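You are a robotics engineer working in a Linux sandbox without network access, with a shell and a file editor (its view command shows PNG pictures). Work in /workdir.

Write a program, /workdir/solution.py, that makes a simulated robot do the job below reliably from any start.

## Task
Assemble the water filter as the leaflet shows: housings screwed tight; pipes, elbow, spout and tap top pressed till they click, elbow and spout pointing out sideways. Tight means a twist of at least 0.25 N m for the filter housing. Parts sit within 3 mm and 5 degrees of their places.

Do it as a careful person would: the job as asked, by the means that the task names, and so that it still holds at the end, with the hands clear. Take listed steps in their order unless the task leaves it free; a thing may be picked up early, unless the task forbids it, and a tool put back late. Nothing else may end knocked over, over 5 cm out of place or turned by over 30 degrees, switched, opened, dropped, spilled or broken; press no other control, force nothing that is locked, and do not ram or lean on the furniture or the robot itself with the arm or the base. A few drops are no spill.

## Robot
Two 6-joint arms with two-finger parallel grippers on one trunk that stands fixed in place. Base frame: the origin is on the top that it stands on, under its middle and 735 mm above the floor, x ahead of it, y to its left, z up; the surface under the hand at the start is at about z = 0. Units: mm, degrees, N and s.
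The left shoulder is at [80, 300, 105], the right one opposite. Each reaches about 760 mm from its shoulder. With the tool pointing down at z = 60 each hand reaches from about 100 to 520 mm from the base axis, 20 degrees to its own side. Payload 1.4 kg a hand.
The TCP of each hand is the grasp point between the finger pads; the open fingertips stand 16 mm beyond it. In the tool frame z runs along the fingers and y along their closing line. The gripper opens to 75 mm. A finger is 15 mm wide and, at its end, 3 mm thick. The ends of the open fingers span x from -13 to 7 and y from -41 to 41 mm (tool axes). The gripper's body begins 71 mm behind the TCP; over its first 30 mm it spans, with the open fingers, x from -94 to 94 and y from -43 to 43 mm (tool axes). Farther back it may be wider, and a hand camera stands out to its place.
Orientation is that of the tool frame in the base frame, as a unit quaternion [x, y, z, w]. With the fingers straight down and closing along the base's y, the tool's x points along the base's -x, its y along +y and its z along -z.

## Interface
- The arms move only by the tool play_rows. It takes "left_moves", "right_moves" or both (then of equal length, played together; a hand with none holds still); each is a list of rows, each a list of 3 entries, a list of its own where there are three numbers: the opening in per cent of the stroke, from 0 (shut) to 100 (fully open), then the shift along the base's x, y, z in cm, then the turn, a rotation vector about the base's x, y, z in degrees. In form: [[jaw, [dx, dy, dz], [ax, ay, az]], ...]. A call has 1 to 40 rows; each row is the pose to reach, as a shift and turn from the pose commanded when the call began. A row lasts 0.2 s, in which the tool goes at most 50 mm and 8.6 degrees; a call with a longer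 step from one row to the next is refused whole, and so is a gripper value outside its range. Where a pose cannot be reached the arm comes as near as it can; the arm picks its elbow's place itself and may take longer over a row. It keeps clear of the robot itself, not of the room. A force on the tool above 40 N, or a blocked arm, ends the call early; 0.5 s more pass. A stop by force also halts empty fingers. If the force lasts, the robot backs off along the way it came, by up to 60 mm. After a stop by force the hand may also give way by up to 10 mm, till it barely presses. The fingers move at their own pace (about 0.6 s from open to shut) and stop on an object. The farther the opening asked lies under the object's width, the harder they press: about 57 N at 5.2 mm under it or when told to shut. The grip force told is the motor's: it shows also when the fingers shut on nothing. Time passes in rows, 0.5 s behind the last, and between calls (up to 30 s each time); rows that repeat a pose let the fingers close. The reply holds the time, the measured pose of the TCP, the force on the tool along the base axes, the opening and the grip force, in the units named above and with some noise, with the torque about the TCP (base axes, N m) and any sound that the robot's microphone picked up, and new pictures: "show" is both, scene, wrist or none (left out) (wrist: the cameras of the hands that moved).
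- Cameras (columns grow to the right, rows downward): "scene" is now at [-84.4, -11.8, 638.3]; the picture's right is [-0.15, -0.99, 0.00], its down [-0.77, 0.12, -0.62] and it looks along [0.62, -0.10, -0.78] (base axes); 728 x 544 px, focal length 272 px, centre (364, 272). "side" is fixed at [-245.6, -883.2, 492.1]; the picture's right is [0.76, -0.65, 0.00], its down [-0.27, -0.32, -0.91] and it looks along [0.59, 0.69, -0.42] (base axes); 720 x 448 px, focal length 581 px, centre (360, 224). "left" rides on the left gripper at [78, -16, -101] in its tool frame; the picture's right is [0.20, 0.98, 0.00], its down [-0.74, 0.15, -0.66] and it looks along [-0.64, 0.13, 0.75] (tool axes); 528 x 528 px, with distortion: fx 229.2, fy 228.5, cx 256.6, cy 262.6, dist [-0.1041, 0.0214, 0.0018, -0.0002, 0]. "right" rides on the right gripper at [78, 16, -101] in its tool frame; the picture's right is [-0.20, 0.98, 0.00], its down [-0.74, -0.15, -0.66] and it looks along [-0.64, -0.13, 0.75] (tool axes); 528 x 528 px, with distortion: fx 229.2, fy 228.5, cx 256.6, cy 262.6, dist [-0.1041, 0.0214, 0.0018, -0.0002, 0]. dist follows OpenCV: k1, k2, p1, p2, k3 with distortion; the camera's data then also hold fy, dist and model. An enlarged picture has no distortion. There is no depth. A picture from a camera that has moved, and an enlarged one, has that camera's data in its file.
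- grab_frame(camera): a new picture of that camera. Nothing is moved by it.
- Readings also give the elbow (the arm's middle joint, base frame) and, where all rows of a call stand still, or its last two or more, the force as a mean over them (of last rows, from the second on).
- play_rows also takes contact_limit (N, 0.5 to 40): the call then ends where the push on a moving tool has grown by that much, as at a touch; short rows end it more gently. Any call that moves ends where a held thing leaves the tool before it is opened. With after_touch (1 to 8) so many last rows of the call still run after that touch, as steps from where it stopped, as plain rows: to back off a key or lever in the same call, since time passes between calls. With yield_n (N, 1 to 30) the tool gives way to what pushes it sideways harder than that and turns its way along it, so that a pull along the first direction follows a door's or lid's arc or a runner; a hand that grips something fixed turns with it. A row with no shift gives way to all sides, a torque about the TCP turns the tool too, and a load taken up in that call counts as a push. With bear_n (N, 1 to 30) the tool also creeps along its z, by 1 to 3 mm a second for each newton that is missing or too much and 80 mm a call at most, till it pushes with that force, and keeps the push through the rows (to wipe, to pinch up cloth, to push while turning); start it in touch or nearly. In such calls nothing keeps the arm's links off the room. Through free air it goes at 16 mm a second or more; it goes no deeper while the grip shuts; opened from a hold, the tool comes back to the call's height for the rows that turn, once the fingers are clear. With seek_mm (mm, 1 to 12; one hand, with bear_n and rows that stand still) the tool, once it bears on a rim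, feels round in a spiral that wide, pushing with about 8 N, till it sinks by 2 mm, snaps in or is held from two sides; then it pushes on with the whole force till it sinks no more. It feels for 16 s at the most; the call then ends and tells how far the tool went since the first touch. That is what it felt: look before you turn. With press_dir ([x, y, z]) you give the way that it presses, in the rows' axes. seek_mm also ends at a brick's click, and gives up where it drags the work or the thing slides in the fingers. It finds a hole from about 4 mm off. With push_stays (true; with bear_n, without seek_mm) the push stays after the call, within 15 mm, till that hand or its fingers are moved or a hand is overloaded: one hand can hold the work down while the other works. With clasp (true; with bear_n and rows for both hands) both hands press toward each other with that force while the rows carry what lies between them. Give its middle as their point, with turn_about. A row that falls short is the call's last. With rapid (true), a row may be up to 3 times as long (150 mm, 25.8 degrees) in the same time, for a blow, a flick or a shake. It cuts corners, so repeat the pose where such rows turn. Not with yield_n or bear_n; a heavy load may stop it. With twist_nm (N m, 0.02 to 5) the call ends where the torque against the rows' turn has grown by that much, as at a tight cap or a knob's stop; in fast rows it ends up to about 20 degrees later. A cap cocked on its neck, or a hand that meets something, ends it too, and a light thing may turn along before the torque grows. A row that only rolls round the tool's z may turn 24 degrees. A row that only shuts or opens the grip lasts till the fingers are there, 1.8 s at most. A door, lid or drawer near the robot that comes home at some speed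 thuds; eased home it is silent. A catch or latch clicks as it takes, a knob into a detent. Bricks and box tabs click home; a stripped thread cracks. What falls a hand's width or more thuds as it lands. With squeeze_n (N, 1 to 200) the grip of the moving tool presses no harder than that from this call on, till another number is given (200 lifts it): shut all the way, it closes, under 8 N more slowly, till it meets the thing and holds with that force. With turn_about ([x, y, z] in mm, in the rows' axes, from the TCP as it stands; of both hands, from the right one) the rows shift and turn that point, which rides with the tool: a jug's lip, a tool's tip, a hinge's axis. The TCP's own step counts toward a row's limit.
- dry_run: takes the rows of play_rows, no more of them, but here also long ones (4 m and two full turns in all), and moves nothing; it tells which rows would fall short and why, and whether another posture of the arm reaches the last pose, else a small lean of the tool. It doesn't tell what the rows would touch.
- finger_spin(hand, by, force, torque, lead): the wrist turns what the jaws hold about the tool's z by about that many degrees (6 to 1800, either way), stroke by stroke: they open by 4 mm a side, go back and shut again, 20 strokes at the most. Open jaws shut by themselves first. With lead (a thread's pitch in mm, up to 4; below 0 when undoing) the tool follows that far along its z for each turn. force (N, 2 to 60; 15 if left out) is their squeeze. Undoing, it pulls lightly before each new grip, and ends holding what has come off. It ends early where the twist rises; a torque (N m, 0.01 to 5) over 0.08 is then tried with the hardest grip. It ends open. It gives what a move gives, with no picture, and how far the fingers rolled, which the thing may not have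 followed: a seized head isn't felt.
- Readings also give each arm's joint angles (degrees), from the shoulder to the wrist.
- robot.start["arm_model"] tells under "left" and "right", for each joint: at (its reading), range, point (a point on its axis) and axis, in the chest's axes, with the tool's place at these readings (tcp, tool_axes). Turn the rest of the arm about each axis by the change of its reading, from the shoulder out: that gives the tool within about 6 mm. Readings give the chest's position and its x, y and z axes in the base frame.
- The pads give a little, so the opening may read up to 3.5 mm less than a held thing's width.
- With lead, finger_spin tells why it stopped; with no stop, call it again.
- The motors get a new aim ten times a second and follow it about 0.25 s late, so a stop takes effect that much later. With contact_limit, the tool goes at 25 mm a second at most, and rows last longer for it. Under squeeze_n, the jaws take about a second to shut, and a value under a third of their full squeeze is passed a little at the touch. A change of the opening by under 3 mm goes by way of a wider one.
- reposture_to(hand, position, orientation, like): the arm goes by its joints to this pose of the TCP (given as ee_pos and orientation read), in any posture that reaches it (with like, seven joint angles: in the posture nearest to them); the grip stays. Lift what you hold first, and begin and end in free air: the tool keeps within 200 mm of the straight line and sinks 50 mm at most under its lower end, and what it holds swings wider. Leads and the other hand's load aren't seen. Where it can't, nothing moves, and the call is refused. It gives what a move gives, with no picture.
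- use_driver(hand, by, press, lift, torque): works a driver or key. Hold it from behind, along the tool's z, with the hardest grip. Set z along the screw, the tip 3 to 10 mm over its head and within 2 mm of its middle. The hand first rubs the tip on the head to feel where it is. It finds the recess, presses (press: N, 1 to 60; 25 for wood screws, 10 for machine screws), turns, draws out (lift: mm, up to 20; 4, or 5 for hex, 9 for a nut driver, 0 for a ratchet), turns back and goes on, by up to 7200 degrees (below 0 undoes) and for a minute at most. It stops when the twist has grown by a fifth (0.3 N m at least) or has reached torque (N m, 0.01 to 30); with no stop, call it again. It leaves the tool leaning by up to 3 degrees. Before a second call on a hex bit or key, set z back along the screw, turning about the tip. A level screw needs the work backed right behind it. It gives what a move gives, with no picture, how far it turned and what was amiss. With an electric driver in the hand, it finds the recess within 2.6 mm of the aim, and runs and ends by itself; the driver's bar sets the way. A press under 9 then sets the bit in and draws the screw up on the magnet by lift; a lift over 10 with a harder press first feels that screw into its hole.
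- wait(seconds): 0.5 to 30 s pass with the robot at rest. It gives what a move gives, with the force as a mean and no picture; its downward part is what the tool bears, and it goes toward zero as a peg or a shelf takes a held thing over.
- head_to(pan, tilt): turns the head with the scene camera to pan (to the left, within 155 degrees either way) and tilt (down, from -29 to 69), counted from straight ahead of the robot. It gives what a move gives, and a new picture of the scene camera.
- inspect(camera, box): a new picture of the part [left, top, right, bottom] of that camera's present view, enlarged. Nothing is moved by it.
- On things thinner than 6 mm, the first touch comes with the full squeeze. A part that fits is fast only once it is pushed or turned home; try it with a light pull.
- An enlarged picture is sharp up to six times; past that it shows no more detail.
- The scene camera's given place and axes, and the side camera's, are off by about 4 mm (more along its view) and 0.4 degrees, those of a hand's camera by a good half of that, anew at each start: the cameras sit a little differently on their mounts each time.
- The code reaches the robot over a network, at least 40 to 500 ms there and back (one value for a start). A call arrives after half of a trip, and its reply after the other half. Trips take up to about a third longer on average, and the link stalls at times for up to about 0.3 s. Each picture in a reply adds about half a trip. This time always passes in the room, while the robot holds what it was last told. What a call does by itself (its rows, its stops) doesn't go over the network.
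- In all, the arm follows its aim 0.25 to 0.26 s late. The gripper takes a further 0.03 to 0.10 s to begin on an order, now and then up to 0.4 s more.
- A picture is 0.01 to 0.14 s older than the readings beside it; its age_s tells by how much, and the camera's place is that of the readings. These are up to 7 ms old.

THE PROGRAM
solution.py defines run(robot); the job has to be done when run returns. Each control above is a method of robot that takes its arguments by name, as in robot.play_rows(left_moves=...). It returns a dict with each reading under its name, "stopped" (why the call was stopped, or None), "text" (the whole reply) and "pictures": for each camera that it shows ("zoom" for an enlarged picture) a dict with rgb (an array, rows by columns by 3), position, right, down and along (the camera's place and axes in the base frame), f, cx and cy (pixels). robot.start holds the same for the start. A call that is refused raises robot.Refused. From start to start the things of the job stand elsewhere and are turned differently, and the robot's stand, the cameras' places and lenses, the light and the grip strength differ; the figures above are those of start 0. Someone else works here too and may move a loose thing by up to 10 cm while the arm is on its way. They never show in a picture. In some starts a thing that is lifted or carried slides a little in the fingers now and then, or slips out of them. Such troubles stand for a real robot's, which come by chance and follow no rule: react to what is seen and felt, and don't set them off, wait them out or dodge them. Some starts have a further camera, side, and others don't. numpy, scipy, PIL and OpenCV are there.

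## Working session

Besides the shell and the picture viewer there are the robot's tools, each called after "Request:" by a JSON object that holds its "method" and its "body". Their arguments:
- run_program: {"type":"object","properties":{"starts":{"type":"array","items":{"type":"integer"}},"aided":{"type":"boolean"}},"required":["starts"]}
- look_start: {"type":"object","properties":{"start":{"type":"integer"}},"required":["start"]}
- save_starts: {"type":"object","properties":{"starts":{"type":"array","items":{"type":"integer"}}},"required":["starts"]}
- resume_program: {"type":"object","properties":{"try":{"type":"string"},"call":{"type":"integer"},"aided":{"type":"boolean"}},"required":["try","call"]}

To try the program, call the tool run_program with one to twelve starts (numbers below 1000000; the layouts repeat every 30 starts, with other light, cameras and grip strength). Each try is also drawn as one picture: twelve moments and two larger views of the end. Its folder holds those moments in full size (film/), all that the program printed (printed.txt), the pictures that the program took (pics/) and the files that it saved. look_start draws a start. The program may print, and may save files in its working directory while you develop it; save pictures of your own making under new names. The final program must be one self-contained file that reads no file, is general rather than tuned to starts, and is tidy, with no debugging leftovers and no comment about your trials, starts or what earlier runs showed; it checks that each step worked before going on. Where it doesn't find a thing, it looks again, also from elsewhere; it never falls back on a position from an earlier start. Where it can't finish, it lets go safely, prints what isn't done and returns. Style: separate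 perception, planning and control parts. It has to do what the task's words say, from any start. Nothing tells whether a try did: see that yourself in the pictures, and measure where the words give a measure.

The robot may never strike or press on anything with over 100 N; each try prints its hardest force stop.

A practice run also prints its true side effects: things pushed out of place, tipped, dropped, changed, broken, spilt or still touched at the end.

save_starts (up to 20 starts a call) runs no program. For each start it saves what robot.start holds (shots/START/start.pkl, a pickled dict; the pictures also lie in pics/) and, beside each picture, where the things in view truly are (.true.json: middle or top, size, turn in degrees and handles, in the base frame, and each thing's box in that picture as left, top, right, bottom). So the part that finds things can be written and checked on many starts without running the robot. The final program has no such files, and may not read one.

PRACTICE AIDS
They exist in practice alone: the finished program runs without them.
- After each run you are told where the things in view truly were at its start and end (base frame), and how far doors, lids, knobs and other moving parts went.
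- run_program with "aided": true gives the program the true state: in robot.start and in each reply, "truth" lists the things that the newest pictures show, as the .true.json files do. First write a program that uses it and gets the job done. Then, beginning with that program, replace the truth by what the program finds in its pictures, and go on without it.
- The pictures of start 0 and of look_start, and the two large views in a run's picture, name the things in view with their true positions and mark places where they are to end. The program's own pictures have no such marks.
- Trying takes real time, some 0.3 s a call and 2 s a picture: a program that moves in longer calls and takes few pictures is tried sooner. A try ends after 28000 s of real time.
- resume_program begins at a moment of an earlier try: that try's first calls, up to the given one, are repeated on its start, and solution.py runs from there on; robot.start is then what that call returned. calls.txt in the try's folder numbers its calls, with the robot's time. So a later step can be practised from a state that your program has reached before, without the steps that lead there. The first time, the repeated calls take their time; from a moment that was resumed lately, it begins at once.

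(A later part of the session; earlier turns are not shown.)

```bash
cd /workdir && cat src/s60_grasps.py
```

```text
from s50_calibration import *  #DEV

# ======================================================================================
# PLANNING, GRASPS: how a part can be held, and by which route it gets to its place.
# Costs are pure numbers; putting a part down and taking it anew costs REGRASP.
# ======================================================================================

NEVER = 1e3
REGRASP = 7.0
PLAY = 13.0
LIFT = 38.0
SPINS = 24
PARKED = np.array([0.0, -28.0, 68.0, 50.0, 0.0, 0.0]) * DEG
# The fingertips may brush the table: plans take their spheres to be this much higher over it than they are.
BRUSH = 2.8 * FINGERTIPS


def opening_for(width):
    return np.minimum(width + PLAY, FULL_OPENING)


def pinches(kind):
    """Tool poses (part frame) that put a grip line between the pads, with the widths, the lengths held,
    and whether it is only the pads' corner that holds it."""
    small = kind.shape.reach < 40
    angles = np.arange(0, 360, 7.5 if small else 15.0) * DEG
    for a, b, half, closing in kind.grips:
        a, b = (np.array([0.0, 0.0, p]) if np.isscalar(p) else np.array(p, float) for p in (a, b))
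        axis, length = unit(b - a), norm(b - a)
        if closing is not None:
            closings = [closing, -closing]
        elif kind.is_round:
            closings = [EY]
        else:
            closings = turn(2, np.arange(0, 360, 15 if kind is PIPE else 30) * DEG)[:, :3, 0] @ frame_along(axis).T
        stops = [length / 2] if length < 15 else np.linspace(5.0, length - 5.0, 2 + int(length / 32))
        pads = [(max(-4.0, (FINGER_FRONT + finger_back(z)) / 2), z) for z in ((14.5, 12.0, 8.0) if length < 15 else (12.0, 4.0))]
        pads += [(3.8, 13.6), (-6.2, 13.6)] * (kind in (RING, TRIM))
        line = a + np.arange(0.25, length, 0.5)[:, None] * axis
        for y, stop, (pad_x, pad_z) in itertools.product(closings, stops, pads):
            z = -np.outer(np.cos(angles), axis) + np.outer(np.sin(angles), np.cross(y, axis))
            T = pose(np.stack([np.cross(y, z), np.tile(y, (len(z), 1)), z], -1), a + stop * axis) @ shift(x=-pad_x, z=-pad_z)
            x, _, deep = np.moveaxis(apply(inverse(T), line), -1, 0)
            held = ((np.abs(deep) < FINGER_TIP - 0.8) & (x < FINGER_FRONT - 1.2) & (x > finger_back(deep) + 1.2)).sum(1) / 2
            yield T[held > 1.4], np.full((held > 1.4).sum(), 2.0 * half), held[held > 1.4], abs(pad_x + 1.2) > 4.5


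class Grasps:
    """Ways to hold a part: T (tool in the part's frame), width, cost, and how far the hand backs off to be clear."""

    def __init__(self, T, width, cost, back):
        self.T, self.width, self.cost, self.back = T, width, cost, back

    def __len__(self):
        return len(self.T)

    def subset(self, keep):
        return Grasps(self.T[keep], self.width[keep], self.cost[keep], self.back[keep])

    def plus(self, T, width, back):
        return Grasps(np.r_[self.T, [T]], np.r_[self.width, width], np.r_[self.cost, 0.0], np.r_[self.back, back])


@functools.lru_cache(maxsize=None)
def grasps_of(kind, hand):
    lots = [(T, width, held, np.full(len(T), 1.5 * by_corner)) for T, width, held, by_corner in pinches(kind)]
    T, width, held, extra = (np.concatenate(v) for v in zip(*lots))
    body = Obstacles([kind.body])
    lever = norm(np.cross(T[:, :3, 1], apply(T, np.array([0.0, 0.0, 8.0])) - kind.shape.skin.mean(0)))
    grasps = Grasps(T, width, 14.0 / (held + 2.0) + lever / (20.0 + 2.0 * held) + 8.0 / width + extra, np.full(len(T), NEVER))

    def gaps(some, opening, back):
        points = apply(some.T @ shift(z=-back), hand_points(hand, opening))
        return body.gaps(points, HAND[:, 3] + (HAND[:, 2] < -30) * HAND[:, 5]).min(1)

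    grasps = grasps.subset(gaps(grasps, grasps.width, 0.0) > -1.0)
    for back in np.arange(0.0, 100.0, 9.0):
        todo = np.nonzero(grasps.back == NEVER)[0]
        some = grasps.subset(todo)
        gap = gaps(some, opening_for(some.width), back)
        grasps.back[todo] = np.where(gap < 3.0, np.inf, np.where((gap > 13.0) & (back > 20.0), back, NEVER))
    return grasps.subset(grasps.back < NEVER)


def reach_cost(margin):
    """From the room that the joints have left."""
    return np.where(margin > 2.5 * DEG, 2.5 * ramp(margin, 14 * DEG, 2.5 * DEG) ** 2, NEVER)


class Surroundings:
    """What one arm, and the part that it holds, must keep clear of. slack eases the margins, in mm and in degrees.
    more: further solids."""

    def __init__(self, world, arms, hand, without=(), slack=0.0, more=()):
        self.hand, self.arm, self.world, self.slack = hand, arms[hand].kinematics(), world, np.array([slack, min(slack, 3.0)])
        neighbour = arm_solid(other(hand), arms[other(hand)].q)
        self.all = Obstacles(world.obstacles(without).solids + [neighbour, *more])
        self.body = Obstacles(s.grown(-4.0) if isinstance(s, Rods) else s for s in ROBOT_SOLIDS + [neighbour])
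        self.floors, self.things = Obstacles(world.floors), Obstacles(s for s in self.all.solids if s not in world.floors)
        self.strays = Obstacles(world.fixed + [part.solid() for part in world.loose() if part not in without])
        self.tall = Obstacles(part.solid() for part in world.standing(without)
                              if part.kind is HOUSING or (part.kind in CARTRIDGES and part.place is None))

    def eased(self, millimetres, degrees):
        twin = copy.copy(self)
        twin.slack = self.slack + (millimetres, degrees)
        return twin

    def solve(self, tools):
        q, margin = self.arm.solve(tools)
        return q, margin + self.slack[1] * DEG

    def shunned_cost(self, tools):
        cost = np.zeros(len(tools))
        for T in self.world.shunned:
            alike = np.einsum("nij,ij->n", tools[:, :3, :3], T[:3, :3]) > 1.0 + 2.0 * math.cos(25 * DEG)
            cost += 5.0 * (alike & (norm(tools[:, :3, 3] - T[:3, 3]) < 25.0))
        return cost

    def hand_gaps(self, tools, opening):
        points, radii = apply(tools, hand_points(self.hand, opening)), HAND[:, 3] + HAND[:, 5]
        gaps = np.minimum(self.things.gaps(points, radii), self.floors.gaps(points + BRUSH[:, None] * EZ, radii))
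        return np.minimum(gaps, self.body.gaps(points, HAND[:, 3] + SELF_MARGINS)).min(-1) + self.slack[0]

    def above_floor(self, tool, opening):
        """A pose of the tool, raised if need be till the hand no more than touches the table, and whether it was."""
        gap = self.floors.gaps(apply(tool, hand_points(self.hand, opening)), HAND[:, 3]).min()
        return lifted(tool, np.clip(-0.5 - gap, 0.0, 8.0) * EZ), gap < 1.0

    def arm_gaps(self, q):
        """The room round the arm, and between the hand and the arm's own upper link."""
        frames = self.arm.frames(q)
        points = arm_points(frames)
        gaps = np.minimum(self.all.gaps(points, ARM[:, 4]), self.body.gaps(points, ARM[:, 4] + 15.0)).min(-1)
        own = apply(inverse(frames[1]) @ frames[6], hand_points(self.hand, 50.0)[HAND_SAMPLE])
        return np.minimum(gaps, UPPER_ARM.gaps(own, (HAND[:, 3] + SELF_MARGINS)[HAND_SAMPLE]).min(-1)) + 2.0 * self.slack[0]

    def blind_cost(self, tools, points):
        """For tall things that stand between the hand's camera and points."""
        eyes = apply(tools, CAMERA_AT[self.hand])
        sight = eyes[:, None] + np.linspace(0.0, 0.85, 8)[:, None] * (points - eyes)[:, None]
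        return 4.0 * ramp(self.tall.gaps(sight).min(-1), 14.0, -4.0)


UPPER_ARM = Obstacles([Rods.of([rod(-25, 264, 28, ANY)])])


class Options:
    """The ways in which one hand can take or leave a part at one station. A candidate is a grasp with a pose of
    the part. Its cost is hopeful until it has been checked against the surroundings.
    rise: the way out of the station. leeway: how far above the station the part may be let go."""

    def __init__(self, around, kind, grasps, station, poses, ids, extra=0.0, rise=LIFT * EZ, seated=False, leeway=0.0):
        self.around, self.kind, self.grasps, self.station, self.rise, self.seated = around, kind, grasps, station, rise, seated
        tools = station @ poses @ grasps.T[ids]
        q, margin = around.solve(tools)
        stretch = ramp(norm(tools[:, :2, 3] - ARM_FOOT[around.hand][:2]), 380.0, 700.0)
        cost = reach_cost(margin) + extra + 2.0 * stretch + around.shunned_cost(tools)
        self.kept = np.nonzero(cost < NEVER)[0]
        self.poses, self.ids, self.q, self.cost = poses, ids[self.kept], q[self.kept].astype(np.float32), cost[self.kept]
        self.checked, self.leeway = np.zeros(len(self.ids), bool), leeway

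    def part_pose(self, k):
        return self.station @ self.poses[self.kept[k]]

    def tool(self, k):
        return self.part_pose(k) @ self.grasps.T[self.ids[k]]

    def by_grasp(self):
        costs = np.full(len(self.grasps), NEVER, np.float32)
        np.minimum.at(costs, self.ids, self.cost)
        return costs

    def best_for(self, grasp):
        return int(np.where(self.ids == grasp, self.cost, np.inf).argmin())

    def check(self, other_costs, count=60):
        """Checks the most promising candidates: the hand open on its way in, and shut while it raises the part."""
        total = np.where(self.checked, np.inf, self.cost + other_costs[self.ids])
        some = np.argsort(total)[:count]
        some = some[~self.checked[some]]
        self.checked[some] = True
        around, tools, grasps = self.around, self.tool(some), self.grasps.subset(self.ids[some])
        rises = self.rise * np.linspace(0.0, 1.0, 2 + int(norm(self.rise) / 30))[1:, None]
        keys = np.stack([lifted(tools, self.leeway * EZ) @ shift(z=-grasps.back * share) for share in (0.0, 0.4, 1.0)]
                        + [lifted(tools, rise) for rise in rises])
        q, margin = around.solve(keys)
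        margin = np.where(np.abs(q - q[0]).max((0, 2)) < 70 * DEG, margin, 0.0)
        self.cost[some] += np.maximum(reach_cost(margin[[2, -1]].min(0) + 1.0 * DEG) - reach_cost(margin[0]), 0.0)
        fine = self.cost[some] < NEVER
        some, keys, q, width = some[fine], keys[:, fine], q[:, fine], grasps.width[fine]
        shut = np.r_[keys[:1], keys[3:]]
        gaps = np.minimum(around.hand_gaps(keys[:3], opening_for(width)).min(0), around.hand_gaps(shut, width).min(0))
        gaps = np.minimum(gaps, around.arm_gaps(q[[0, 2, -1]]).min(0) - 5.0)
        hulls = apply(self.part_pose(some), self.kind.hull) + np.r_[np.zeros((1, 3)), rises[:1] / 2, rises][:, None, None]
        carried = (around.strays if self.seated else around.all).gaps(hulls, far=5.0)
        scraped = (np.minimum(carried[0], 0.0) - carried[1:]).max((0, 2)) > 2.0
        self.cost[some] += np.where((gaps < -0.5) | scraped, NEVER, 2.5 * ramp(gaps, 5.0, -0.5) ** 2)
        self.cost[some] += around.blind_cost(keys[0], self.part_pose(some)[:, :3, 3])


def every_way(kind, grasps, spins=SPINS):
    """All pairs of a grasp and a move that leaves the part looking the same."""
    equals = kind.equals(spins)
    return np.repeat(equals, len(grasps), 0), np.tile(np.arange(len(grasps)), len(equals))


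def floor_gaps(hand, tools, width):
    """How far the open hand stays above z = 0."""
    heights = (hand_points(hand, opening_for(width)) @ tools[:, 2, :3, None])[..., 0] + tools[:, 2, 3:]
    return (heights + BRUSH - HAND[:, 3] - HAND[:, 5]).min(1)


def set_on_floor(kind, T):
    return lifted(T, -apply(T, kind.corners)[..., 2].min(-1)[..., None] * EZ)


@functools.lru_cache(maxsize=None)
def resting_poses(kind):
    return [set_on_floor(kind, rest @ pose(position=-kind.shape.middle)) for rest in kind.rests]


def floor_ways(kind, hand, grasps, rest, leaving):
    """The ways to take a part that rests on z = 0, or to leave it there; it may then be let go leaning
    by half the angle that would tip it over. Returns the part's poses, the grasps and extra costs."""
    equals, ids = every_way(kind, grasps, 12 if abs(rest[2, 2]) < 0.9 else SPINS)
    poses = rest @ equals
    tools = poses @ grasps.T[ids]
    likely = (tools[:, 2, 2] < -0.1) & (np.abs(tools[:, 2, 1]) < 0.55)
    poses, ids, tools = poses[likely], ids[likely], tools[likely]
    extra = np.where(floor_gaps(hand, tools, grasps.width[ids]) > 0.0, 0.0, NEVER)
    skin = apply(rest, kind.shape.skin)
    feet, heading = skin[skin[:, 2] < 1.2] - skin.mean(0), unit(tools[:, :3, 2] * (1, 1, 0) + 1e-9 * EX)
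    tipping = np.arctan2((feet @ -heading.T).max(0), skin[:, 2].mean())
    for lean in np.array([5.0, 11.0, 18.0, 26.0, 34.0]) * DEG if leaving else ():
        some = np.nonzero((extra == NEVER) & (lean < 0.55 * tipping))[0]
        if len(some):
            tilts = pose(Rotation.from_rotvec(np.cross(heading[some], -EZ) * lean).as_matrix())
            leaning = set_on_floor(kind, tilts @ poses[some])
            fine = floor_gaps(hand, leaning @ grasps.T[ids[some]], grasps.width[ids[some]]) > 1.0
            poses[some[fine]], extra[some[fine]] = leaning[fine], 0.5 + 3.0 * lean / tipping[some[fine]]
    fine = extra < NEVER
    return poses[fine], ids[fine], extra[fine]


def free_spots(world, kind, without):
    """Level places with room round them, spread over the reach of both arms."""
    x, y = np.meshgrid(np.arange(130.0, 520.0, 15.0), world.board[1, 3] + np.arange(-570.0, 571.0, 15.0))
    cells = np.stack([x.ravel(), y.ravel(), np.zeros(x.size)], 1)
    cells[:, 2] = world.floor(cells)
    radius = kind.shape.reach + 6.0
    level = (world.floor(cells[:, None] + radius * circle(np.eye(3), 12)) == cells[:, 2:]).all(1)
    cells = cells[level & (np.abs(cells[:, 1] - world.board[1, 3]) < TABLE_HALF_WIDTH - radius - 30.0)]
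    things = Obstacles(solid for solid in world.obstacles(without).solids if solid not in world.floors)
    room = things.gaps(cells + 6.0 * EZ, radius, far=45.0)
    headroom = things.gaps(cells + 110.0 * EZ, far=130.0)
    spots = []
    for aim in ((330, 0), (210, 0), (430, 0), (320, 140), (320, -140), (340, 320), (340, -320), (260, 480), (260, -480)):
        score = np.where(room > 8.0, room + 0.4 * headroom, -NEVER) - 0.5 * norm(cells[:, :2] - aim)
        if len(score) and score.max() > -40.0 and all(norm(cells[score.argmax()] - spot) > 45.0 for spot in spots):
            spots.append(cells[score.argmax()])
    return spots


def seating_cost(hand, kind, tools, place):
    """Seating is easier where the camera looks down on the place, but past a long part, and the hand pushes straight."""
    camera, axis = apply(tools, CAMERA_AT[hand]) - place[:3, 3], place[:3, 2]
    blind = ramp(unit(camera) @ axis, 0.55, 0.1) + 1.5 * ramp(norm(np.cross(camera, axis)), 65.0, 25.0) * (kind.shape.reach > 45.0)
    return 3.0 * blind + (1.0 + tools[:, :3, 2] @ axis) * (3.0 if kind.finish == "click" else 1.0)


def overhang_cost(hand, kind, grasps, slack):
    """Fingertips that reach down beside a pin would land on the rim of its hole."""
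    tips = apply(grasps.T, hand_points(hand, grasps.width)[:, FINGERTIPS])[..., 2] - HAND[FINGERTIPS, 3]
    room = tips.min(1) + kind.leeway - kind.entry
    return np.where(room > 1.0 - 0.7 * slack, 1.5 * ramp(room, 4.0, 1.0), NEVER) * kind.pinned


class Leg:
    """One carry: a hand takes the part by a grasp and leaves it at a station."""

    def __init__(self, grasp, take, leave, cost, final):
        self.hand, self.cost, self.final, self.slack = leave.around.hand, cost, final, leave.around.slack[0]
        self.T, self.width, self.back = leave.grasps.T[grasp], leave.grasps.width[grasp], leave.grasps.back[grasp]
        k = leave.best_for(grasp)
        self.target, self.rise, self.seated = leave.part_pose(k), leave.rise, leave.seated
        if take is not None:
            self.source, self.lift = take.part_pose(take.best_for(grasp)), take.rise


class Router:
    """Finds the cheapest route for a part: straight to its place, or by way of stops at which it is taken anew.
    Without a place, any stop is the goal. holding: (hand, grasp, width, back) if the part is in a hand."""

    def __init__(self, world, arms, part, place, holding=None, ignoring=(), favour=None, slack=0.0):
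        self.world, self.part, self.kind, self.place = world, part, part.kind, place
        self.around = {hand: Surroundings(world, arms, hand, [part, *ignoring], slack) for hand in HANDS}
        self.grasps = {hand: grasps_of(part.kind, hand) for hand in HANDS}
        self.first, self.last, self.stops, self.start = {}, {}, [], {}
        if holding:
            self.grasps[holding[0]] = self.grasps[holding[0]].plus(*holding[1:])
        for hand, grasps in self.grasps.items():
            self.start[hand] = np.full(len(grasps), NEVER, np.float32)
            if holding:
                self.start[hand][-1] = 0.0 if hand == holding[0] else NEVER
            else:
                self.first[hand] = self.first_options(hand, favour)
            if place is not None:
                self.last[hand] = self.seat_options(hand, place)

    def first_options(self, hand, favour):
        """favour: (hand, joints) from which the part has already been looked at."""
        kind, grasps, T = self.kind, self.grasps[hand], self.part.T
        poses, ids = every_way(kind, grasps)
        likely = (T[2, :3] @ (poses[:, :3, :3] @ grasps.T[ids, :3, 2:3]))[:, 0] < 0.3
        socketed = T[2, 2] > 0.9 and (self.world.base_solids()[0].distance(T[None, :3, 3])[0] < 12.0
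                                      or self.world.socket_under(self.part) is not None)
        options = Options(self.around[hand].eased(1.0, 0.0), kind, grasps, T, poses[likely], ids[likely], seated=socketed,
                          rise=max(LIFT, socketed * (kind.hover + 20.0 * (kind is SPOUT))) * EZ)
        if favour:
            options.cost += 2.5 * (ramp(np.abs(options.q - favour[1]).max(1), 0.15, 0.7) if hand == favour[0] else 1.0)
        return options

    def seat_options(self, hand, place):
        kind, grasps, around = self.kind, self.grasps[hand], self.around[hand]
        poses, ids = every_way(kind, grasps)
        extra = seating_cost(hand, kind, place @ poses @ grasps.T[ids], place) + overhang_cost(hand, kind, grasps, around.slack[0])[ids]
        return Options(around, kind, grasps, place, poses, ids, extra, kind.hover * place[:3, 2], True, kind.leeway)

    def add_stops(self):
        """A stop is (options for leaving, options for taking), each for both hands."""
        kind, spots = self.kind, free_spots(self.world, self.kind, [self.part] * (self.place is not None))
        arounds = [self.around, {hand: around.eased(0.0, -4.0) for hand, around in self.around.items()}]
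        for rest, shaky in zip(resting_poses(kind), kind.shaky):
            ways = [{hand: floor_ways(kind, hand, self.grasps[hand], rest, leaving) for hand in HANDS} for leaving in (1, 0)]
            yaws = [0.0] if kind.is_round and abs(rest[2, 2]) > 0.9 else np.arange(12) * 30 * DEG
            for spot, yaw in itertools.product(spots, yaws):
                station = pose(position=spot) @ turn(2, yaw)
                self.stops.append([{hand: Options(around[hand], kind, self.grasps[hand], station, *way[hand])
                                    for hand in HANDS} for way, around in zip(ways, arounds)])
                for options in self.stops[-1][0].values():
                    options.cost += shaky
        for socket in self.world.sockets(kind) if self.place is not None else []:
            if norm(socket[:3, 3] - self.place[:3, 3]) > 15.0 and set(self.world.intruders(kind, socket)) <= {self.part}:
                for yaw in [0.0] if kind is PIPE else np.arange(12) * 30 * DEG:
                    options = {hand: self.seat_options(hand, socket @ turn(2, yaw)) for hand in HANDS}
                    self.stops.append([options, options])

    def search(self, rounds):
        """The first leg of the cheapest route, checking only what the cheapest routes so far rely on."""
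        tables = {(way, hand): np.array([stop[way][hand].by_grasp() for stop in self.stops]).reshape(-1, len(grasps))
                  for way in (0, 1) for hand, grasps in self.grasps.items()}
        for _ in range(rounds):
            legs, cost = self.cheapest(tables)
            if cost >= NEVER:
                return None
            sound = True
            for hand, grasp, take, leave, before, after in legs:
                for (options, stop), way, rest in ((take, 1, after), (leave, 0, before)):
                    if options is not None and not options.checked[options.best_for(grasp)]:
                        options.check(rest)
                        sound = False
                        if stop is not None:
                            tables[way, hand][stop] = options.by_grasp()
                            tables[1 - way, hand][stop] = self.stops[stop][1 - way][hand].by_grasp()
            if sound:
                _, grasp, take, leave, _, _ = legs[0]
                return Leg(grasp, take[0], leave[0], cost, leave[1] is None)
        return None

    def cheapest(self, tables):
        """Dynamic programming backward from the place, over up to three stops."""
        last = {hand: self.last[hand].by_grasp() if self.last else np.full(len(self.grasps[hand]), NEVER) for hand in HANDS}
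        holding, lying = [last], []
        for _ in range(3 if self.stops else 0):
            takes = [(tables[1, hand] + self.grasps[hand].cost + holding[-1][hand]).min(1) for hand in HANDS]
            lying.append(REGRASP + np.min(takes, 0) * bool(self.last))
            holding.append({hand: np.minimum(last[hand], (tables[0, hand] + lying[-1][:, None]).min(0)) for hand in HANDS})
        takes = {hand: (self.first[hand].by_grasp() if self.first else self.start[hand]) + self.grasps[hand].cost for hand in HANDS}
        source, legs, cost = {hand: (self.first.get(hand), None) for hand in HANDS}, [], None
        while True:
            ahead = holding.pop()
            hand = min(HANDS, key=lambda h: (takes[h] + ahead[h]).min())
            grasp = int((takes[hand] + ahead[hand]).argmin())
            cost = float(takes[hand][grasp] + ahead[hand][grasp]) if cost is None else cost
            after = ahead[hand] + self.grasps[hand].cost
            if cost >= NEVER or last[hand][grasp] <= ahead[hand][grasp]:
                return legs + [(hand, grasp, source[hand], (self.last.get(hand), None), takes[hand], after)], cost
            stop = int((tables[0, hand][:, grasp] + lying.pop()).argmin())
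            legs.append((hand, grasp, source[hand], (self.stops[stop][0][hand], stop), takes[hand], after))
            if not self.last:
                return legs, cost
            takes = {h: tables[1, h][stop] + self.grasps[h].cost for h in HANDS}
            source = {h: (self.stops[stop][1][h], stop) for h in HANDS}

    def can_take(self):
        """Whether any grasp reaches the part where it lies."""
        for hand, options in self.first.items():
            while not options.checked.all() and not (options.cost[options.checked] < NEVER).any():
                options.check(self.grasps[hand].cost, 250)
        return any((options.cost[options.checked] < NEVER).any() for options in self.first.values())

    def set_down_anyhow(self, hand):
        """A leg that lets the held part go as low over a free spot as it can, in whatever attitude."""
        kind, grasps, steps = self.kind, self.grasps[hand], np.arange(12) * 30 * DEG
        tools = turn(2, steps)[:, None, None] @ turn(1, math.pi - steps[:6] / 2)[:, None] @ turn(2, steps)
        poses = set_on_floor(kind, tools.reshape(-1, 4, 4) @ inverse(grasps.T[-1]))
        poses[:, :2, 3] -= apply(poses, kind.shape.middle)[:, :2]
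        poses[:, 2, 3] += 2.0 + np.maximum(4.0 - floor_gaps(hand, poses @ grasps.T[-1], np.full(len(poses), grasps.width[-1])), 0.0)
        falls, legs = 0.2 * apply(poses, kind.shape.middle)[:, 2], []
        for spot in free_spots(self.world, kind, []):
            options = Options(self.around[hand], kind, grasps, pose(position=spot), poses, np.full(len(poses), -1), falls)
            options.check(np.zeros(len(grasps)), len(poses))
            if (options.cost < NEVER).any():
                legs.append(Leg(-1, None, options, options.cost.min(), False))
        return min(legs, key=lambda leg: leg.cost, default=None)

    def best(self):
        if self.first and not self.can_take():
            return None
        direct = self.search(120) if self.last else None
        if direct is not None and direct.cost < REGRASP + 6.0:
            return direct
        self.add_stops()
        return self.search(250) or direct


class Stroke:
    """The best way to turn a housing clockwise in one grip: the hand, and its poses in the housing's frame."""

    STEP = 7.5 * DEG

    def __init__(self, world, arms, part):
        self.cost, count = NEVER, round(2 * math.pi / self.STEP)
        spins = turn(2, -np.arange(count) * self.STEP)
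        for hand in HANDS:
            around, grasps = Surroundings(world, arms, hand, [part]), grasps_of(part.kind, hand)
            grasps = grasps.subset((grasps.T[:, 2, 2] < -0.2) & (grasps.T[:, 2, 3] > 80.0))
            for T, width, back in zip(grasps.T, grasps.width, grasps.back):
                tools = part.T @ spins @ T
                q, margin = around.arm.solve(tools)
                free, shunned = margin > 4.0 * DEG, around.shunned_cost(tools)
                if free.any():
                    gaps = np.minimum(around.hand_gaps(tools[free], FULL_OPENING), around.arm_gaps(q[free]) - 5.0)
                    free[free] = gaps > 0.5
                for first, length in runs(free & (np.abs(np.roll(q, -1, 0) - q).max(1) < 3.0 * self.STEP), 22):
                    some = (first + np.arange(length)) % count
                    cost = 40.0 / length + 2.0 * (1.0 + T[2, 2]) + np.mean(reach_cost(margin[some])) + shunned[some].max()
                    ways_out = tools[some[[0, length // 2, -1]]] @ shift(z=-back)
                    if (cost < self.cost and around.arm.solve(ways_out[0])[1] > 0.5 * DEG
                            and around.hand_gaps(ways_out, FULL_OPENING).min() > 0.0):
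                        self.hand, self.cost, self.width, self.back = hand, cost, width, back
                        self.T, self.angle = spins[first] @ T, (length - 1) * self.STEP


def recentred(frame, start, end):
    """A frame shifted most of the way toward the upright axis about which the tool has turned."""
    move = inverse(frame) @ end @ inverse(start) @ frame
    turning = np.eye(2) - move[:2, :2]
    centre = np.linalg.solve(turning.T @ turning + 0.8 * np.eye(2), turning.T @ apply(move, 100.0 * EZ)[:2])
    return frame @ shift(*np.clip(centre, -4.0, 4.0))


def runs(mask, longest):
    """The stretches of a cyclic mask, as first index and length, cut to a longest length."""
    twice = np.r_[mask, mask, False]
    lengths = [min(longest, int(twice[first:].argmin())) for first in range(len(mask))]
    return [(first, length) for first, length in enumerate(lengths) if length > 3]


def blockers(world, arms, part, place, slack):
    """The loose parts, nearest first, without which a part would have a route."""
    spots = [part.middle] + ([] if place is None else [place[:3, 3]])
    distance = lambda other: min(other.solid().distance(np.array(spots)))
    near = sorted((other for other in world.loose() if other is not part and distance(other) < 220.0), key=distance)
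    has_route = lambda gone: gone and Router(world, arms, part, place, ignoring=gone, slack=slack).best() is not None
    if not has_route(near):
        return []
    for other in near[::-1]:
        fewer = [kept for kept in near if kept is not other]
        near = fewer if has_route(fewer) else near
    return near
```

```bash
cd /workdir && cat src/s90_job.py
```

```text
from s85_hands import *  #DEV

# ======================================================================================
# CONTROL, THE JOB: the leaflet's steps one after the other, and what to do when one goes wrong.
# ======================================================================================

TROUBLES_PER_STEP = 14
MOVES_PER_STEP = 40
LONGEST_JOB = 4500.0
HEAD_TILTS = (52.0, 45.0, 59.0)


class Job:
    def __init__(self, robot):
        self.hands = Hands(robot)
        self.arms, self.eyes = self.hands.arms, self.hands.eyes
        self.robot = robot
        self.failed_seatings, self.trouble, self.last_stop, self.searched = 0, None, None, False

    @property
    def world(self):
        return self.eyes.world

    def begin(self, head_tilt):
        self.hands.rise()
        self.eyes.survey(self.eyes.first_survey(head_tilt))
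        for arm in self.arms.values():
            self.attempt(self.hands.calibrate, arm)
        all_found = lambda: not missing_parts(self.world, CLEAR)
        self.attempt(self.hands.search, Survey(self.world, self.eyes.head, False), [kind for kind, _ in STEPS], all_found)
        return True

    def attempt(self, action, *arguments):
        """Returns what the action returns, or None after trouble."""
        try:
            return action(*arguments)
        except (Trouble, self.robot.Refused) as trouble:
            log(" TROUBLE", trouble, now())  #DEV
            self.trouble = trouble
            return None

    def look_round(self):
        for arm in self.arms.values():
            self.hands.park(arm)
        self.eyes.survey(on_base=True)

    # ---- choosing what to carry ----

    def find(self, kind):
        """Searches till a loose part of a kind is seen clearly. Once the whole table has been searched, one that
        shows faintly even from close by will do."""
        world, hands = self.world, self.hands
        found = lambda: world.loose(kind, CLEAR)
        for part in world.loose(kind):
            if part.doubt != CLEAR and part.misses > 1:
                world.refute(part)
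        if not found():
            hands.verify([kind])
        for _ in range(2):
            if not found() and not (self.searched and world.loose(kind)):
                self.look_round()
                hands.search(Survey(world, self.eyes.head, True), [kind], found)
                self.searched = True
            if world.loose(kind):
                return
            world.refuted = [entry for entry in world.refuted if entry[0] is not kind]
            world.parts = [part for part in world.parts if part.doubt == CLEAR]
        raise Trouble(f"no {kind.name} is to be found")

    def cheapest(self, choices, slack):
        """Of some parts with their goals, the one that is easiest to carry, with its goal and its first leg."""
        routes = [(part, goal, Router(self.world, self.arms, part, goal, slack=slack).best()) for part, goal in choices]
        return min((route for route in routes if route[2] is not None), default=None,
                   key=lambda route: route[2].cost + 8.0 * route[0].doubt + 4.0 * route[0].misses)

    def unburdened(self, route, slack):
        """A part that is hard to see or to take is first freed of what lies against it."""
        part = route[0]
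        if part.doubt == UNCLEAR or part.misses > 1:
            freeing = self.cheapest([(near, None) for near in self.world.touching(part)], slack)
            if freeing is not None:
                part.doubt, part.misses = min(part.doubt, UNCHECKED), 0
                return freeing
        return route

    def choose(self, kind, target):
        """The part to carry next, where to (None: out of the way), and the first leg. The margins are cut only
        as far as need be."""
        world = self.world
        intruders = world.intruders(kind, target)
        if not intruders:
            self.find(kind)
        choices = [(part, target if part.kind is kind else None) for part in intruders[:1] or world.loose(kind)]
        for slack in (0.0, 2.0, 4.0):
            route = self.cheapest(choices, slack)
            if route is not None:
                return self.unburdened(route, slack)
            for blocker in (blocker for choice in choices if slack for blocker in blockers(world, self.arms, *choice, slack)):
                route = self.cheapest([(blocker, None)], 0.0) or self.cheapest([(blocker, None)], slack)
                log("  blocker", blocker.kind.name, blocker.middle, slack, route is not None)  #DEV
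                if route is not None:
                    return route
        world.shunned = []
        for part, _ in choices:
            self.hands.examine(self.hands.nearest_arm(part.middle), part)
        raise Trouble(f"there is no way to bring the {kind.name} to its place")

    def onward(self, goal):
        """The next leg for the part in the hand, as it truly lies in the fingers."""
        hands, legs = self.hands, []
        router = lambda goal, slack: Router(self.world, self.arms, hands.held, goal, hands.holding(), slack=slack)
        for slack in (1.5, 3.0, 4.5):
            legs += filter(None, [router(goal, slack).best()])
            if legs and (legs[-1].final or goal is None):
                return legs[-1]
        if legs or goal is not None:
            return legs[0] if legs else self.onward(None)
        leg = router(None, 1.5).set_down_anyhow(hands.holder.hand)
        log("  anyhow", leg and leg.cost)  #DEV
        if leg is None:
            raise Trouble(f"there is nowhere to put the {hands.held.kind.name}")
        return leg

    # ---- one step of the leaflet ----

    def carry(self, kind, place):
        """Carries a part one leg nearer to the place."""
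        hands, world = self.hands, self.world
        if hands.held is None:
            part, goal, leg = self.choose(kind, world.base @ place)
            if self.last_stop is not None and goal is not None and leg.cost > self.last_stop.cost - 2.0:
                world.shunned.append(self.last_stop.target @ self.last_stop.T)
            self.last_stop, self.failed_seatings = None, 0
            hands.pick(part, hands.approach(part, leg, goal))
        else:
            seen = hands.seems_held(SLIPPED_GRIP)
            goal = place if seen and hands.held.kind is kind and self.failed_seatings < 2 else None
        if not hands.check_held():
            raise Trouble(f"the {kind.name} has slipped out of the fingers")
        part, leg = hands.held, self.onward(None if goal is None else world.base @ place)
        log("  onward", leg.cost, "final" if leg.final else "stop", leg.target[:3, 3], leg.target[2, :3])  #DEV
        self.failed_seatings += 1
        self.last_stop = None if leg.final or goal is None else leg
        with hands.shunning(leg.target @ leg.T):
            if not leg.seated:
                return hands.put_down(leg)
            hands.seat(leg)
        if leg.final:
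            part.place = pose(hands.place[:3, :3], place[:3, 3])
        hands.let_go()

    def confirm(self, part):
        """Looks whether a part sits in its place, from a second side if need be. If not, it counts as loose again."""
        arm = min(self.arms.values(), key=lambda arm: norm(arm.tool[:3, 3] - part.middle))
        self.hands.calibration.loosen_base((1.5, 1.5, 0.3), (0.2, 0.2, 0.5))
        if part.kind.finish == "click":
            well, seen = self.points_right(part) if part.kind in POINTERS else (True, None)
        else:
            well, seen = self.eyes.sits_well(arm, part) if norm(arm.tool[:3, 3] - part.middle) < 200.0 else (False, None)
            if not well and self.hands.view_from_elsewhere(arm, part, [arm.eye]):
                well, seen = self.eyes.sits_well(arm, part)
        part.finished = well
        if not well:
            part.place = None
            if seen is None:
                self.world.parts.remove(part)
            else:
                part.T = seen
            raise Trouble(f"the {part.kind.name} does not sit in its place")

    def points_right(self, part):
        """Whether a part that has clicked points where it should, unless two looks from above deny it; and its pose."""
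        hands, angles = self.hands, []
        from_low = lambda eye: ramp(unit(eye - part.middle)[2], 0.9, 0.5)
        for arm in self.arms.values():
            hands.park(arm)
        for view in hands.witnesses(part.kind, part.T, from_low, True, [hands.nearest_arm(part.middle)] * 2):
            angles += [angle for angle in [self.eyes.turned_by(view, part)] if angle is not None]
            if len(angles) == 2 or (angles and abs(angles[0]) < 3.0 * DEG):
                break
        astray = len(angles) == 2 and abs(np.mean(angles)) > 5.0 * DEG and np.ptp(angles) < abs(np.mean(angles))
        return not astray, part.T @ turn(2, np.mean(angles or 0.0))

    def occupant(self, kind, place):
        return next((part for part in self.world.parts if part.kind is kind and part.place is not None
                     and norm(part.place[:3, 3] - place[:3, 3]) < 5.0), None)

    def advance(self, kind, place):
        """Does the next thing that a step needs."""
        part = self.occupant(kind, place)
        if part is None:
            self.carry(kind, place)
        elif kind is HOUSING:
            self.hands.screw(part)
        else:
            self.confirm(part)
        return True

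    def recover(self):
        """After trouble: gets the hands clear, and takes stock."""
        hands = self.hands
        for arm in self.arms.values():
            arm.synchronise()
        if hands.check_held() and hands.place is not None:
            if hands.holder.clicked():
                hands.held.place = hands.place
                hands.let_go()
            elif norm(hands.offset()[:2]) < 15.0 and hands.offset()[2] < hands.held.kind.hover:
                hands.withdraw(hands.held.kind.hover)
        hands.place = None
        self.failed_seatings += isinstance(self.trouble, Misfit)
        self.look_round()
        return True

    def fit(self, kind, place):
        """Does one step of the leaflet. Returns whether it is done."""
        troubles, self.world.shunned, self.last_stop, self.searched = 0, [], None, False
        for _ in range(MOVES_PER_STEP):
            if not self.attempt(self.advance, kind, place):
                troubles += 1
                self.attempt(self.recover)
            part = self.occupant(kind, place)
            if part is not None and part.finished:
                return True
            if troubles == TROUBLES_PER_STEP or max(arm.time for arm in self.arms.values()) > LONGEST_JOB:
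                break
        return False

    def leave(self):
        """Puts down what is held, and takes both hands out of the way."""
        hands = self.hands
        for _ in range(3):
            if hands.check_held():
                self.attempt(lambda: hands.put_down(self.onward(None)))
        if hands.held is not None:
            self.attempt(hands.let_go)
        for arm in self.arms.values():
            self.attempt(hands.park, arm)


def run(robot):
    job, left = Job(robot), list(STEPS)
    if any(job.attempt(job.begin, tilt) for tilt in HEAD_TILTS):
        while left and job.fit(*left[0]):
            left.pop(0)
        job.leave()
    if left:
        print(f"Stopped because {job.trouble}. Not fitted: " + ", ".join(kind.name for kind, _ in left))
    else:
        print("The water filter is assembled.")
```

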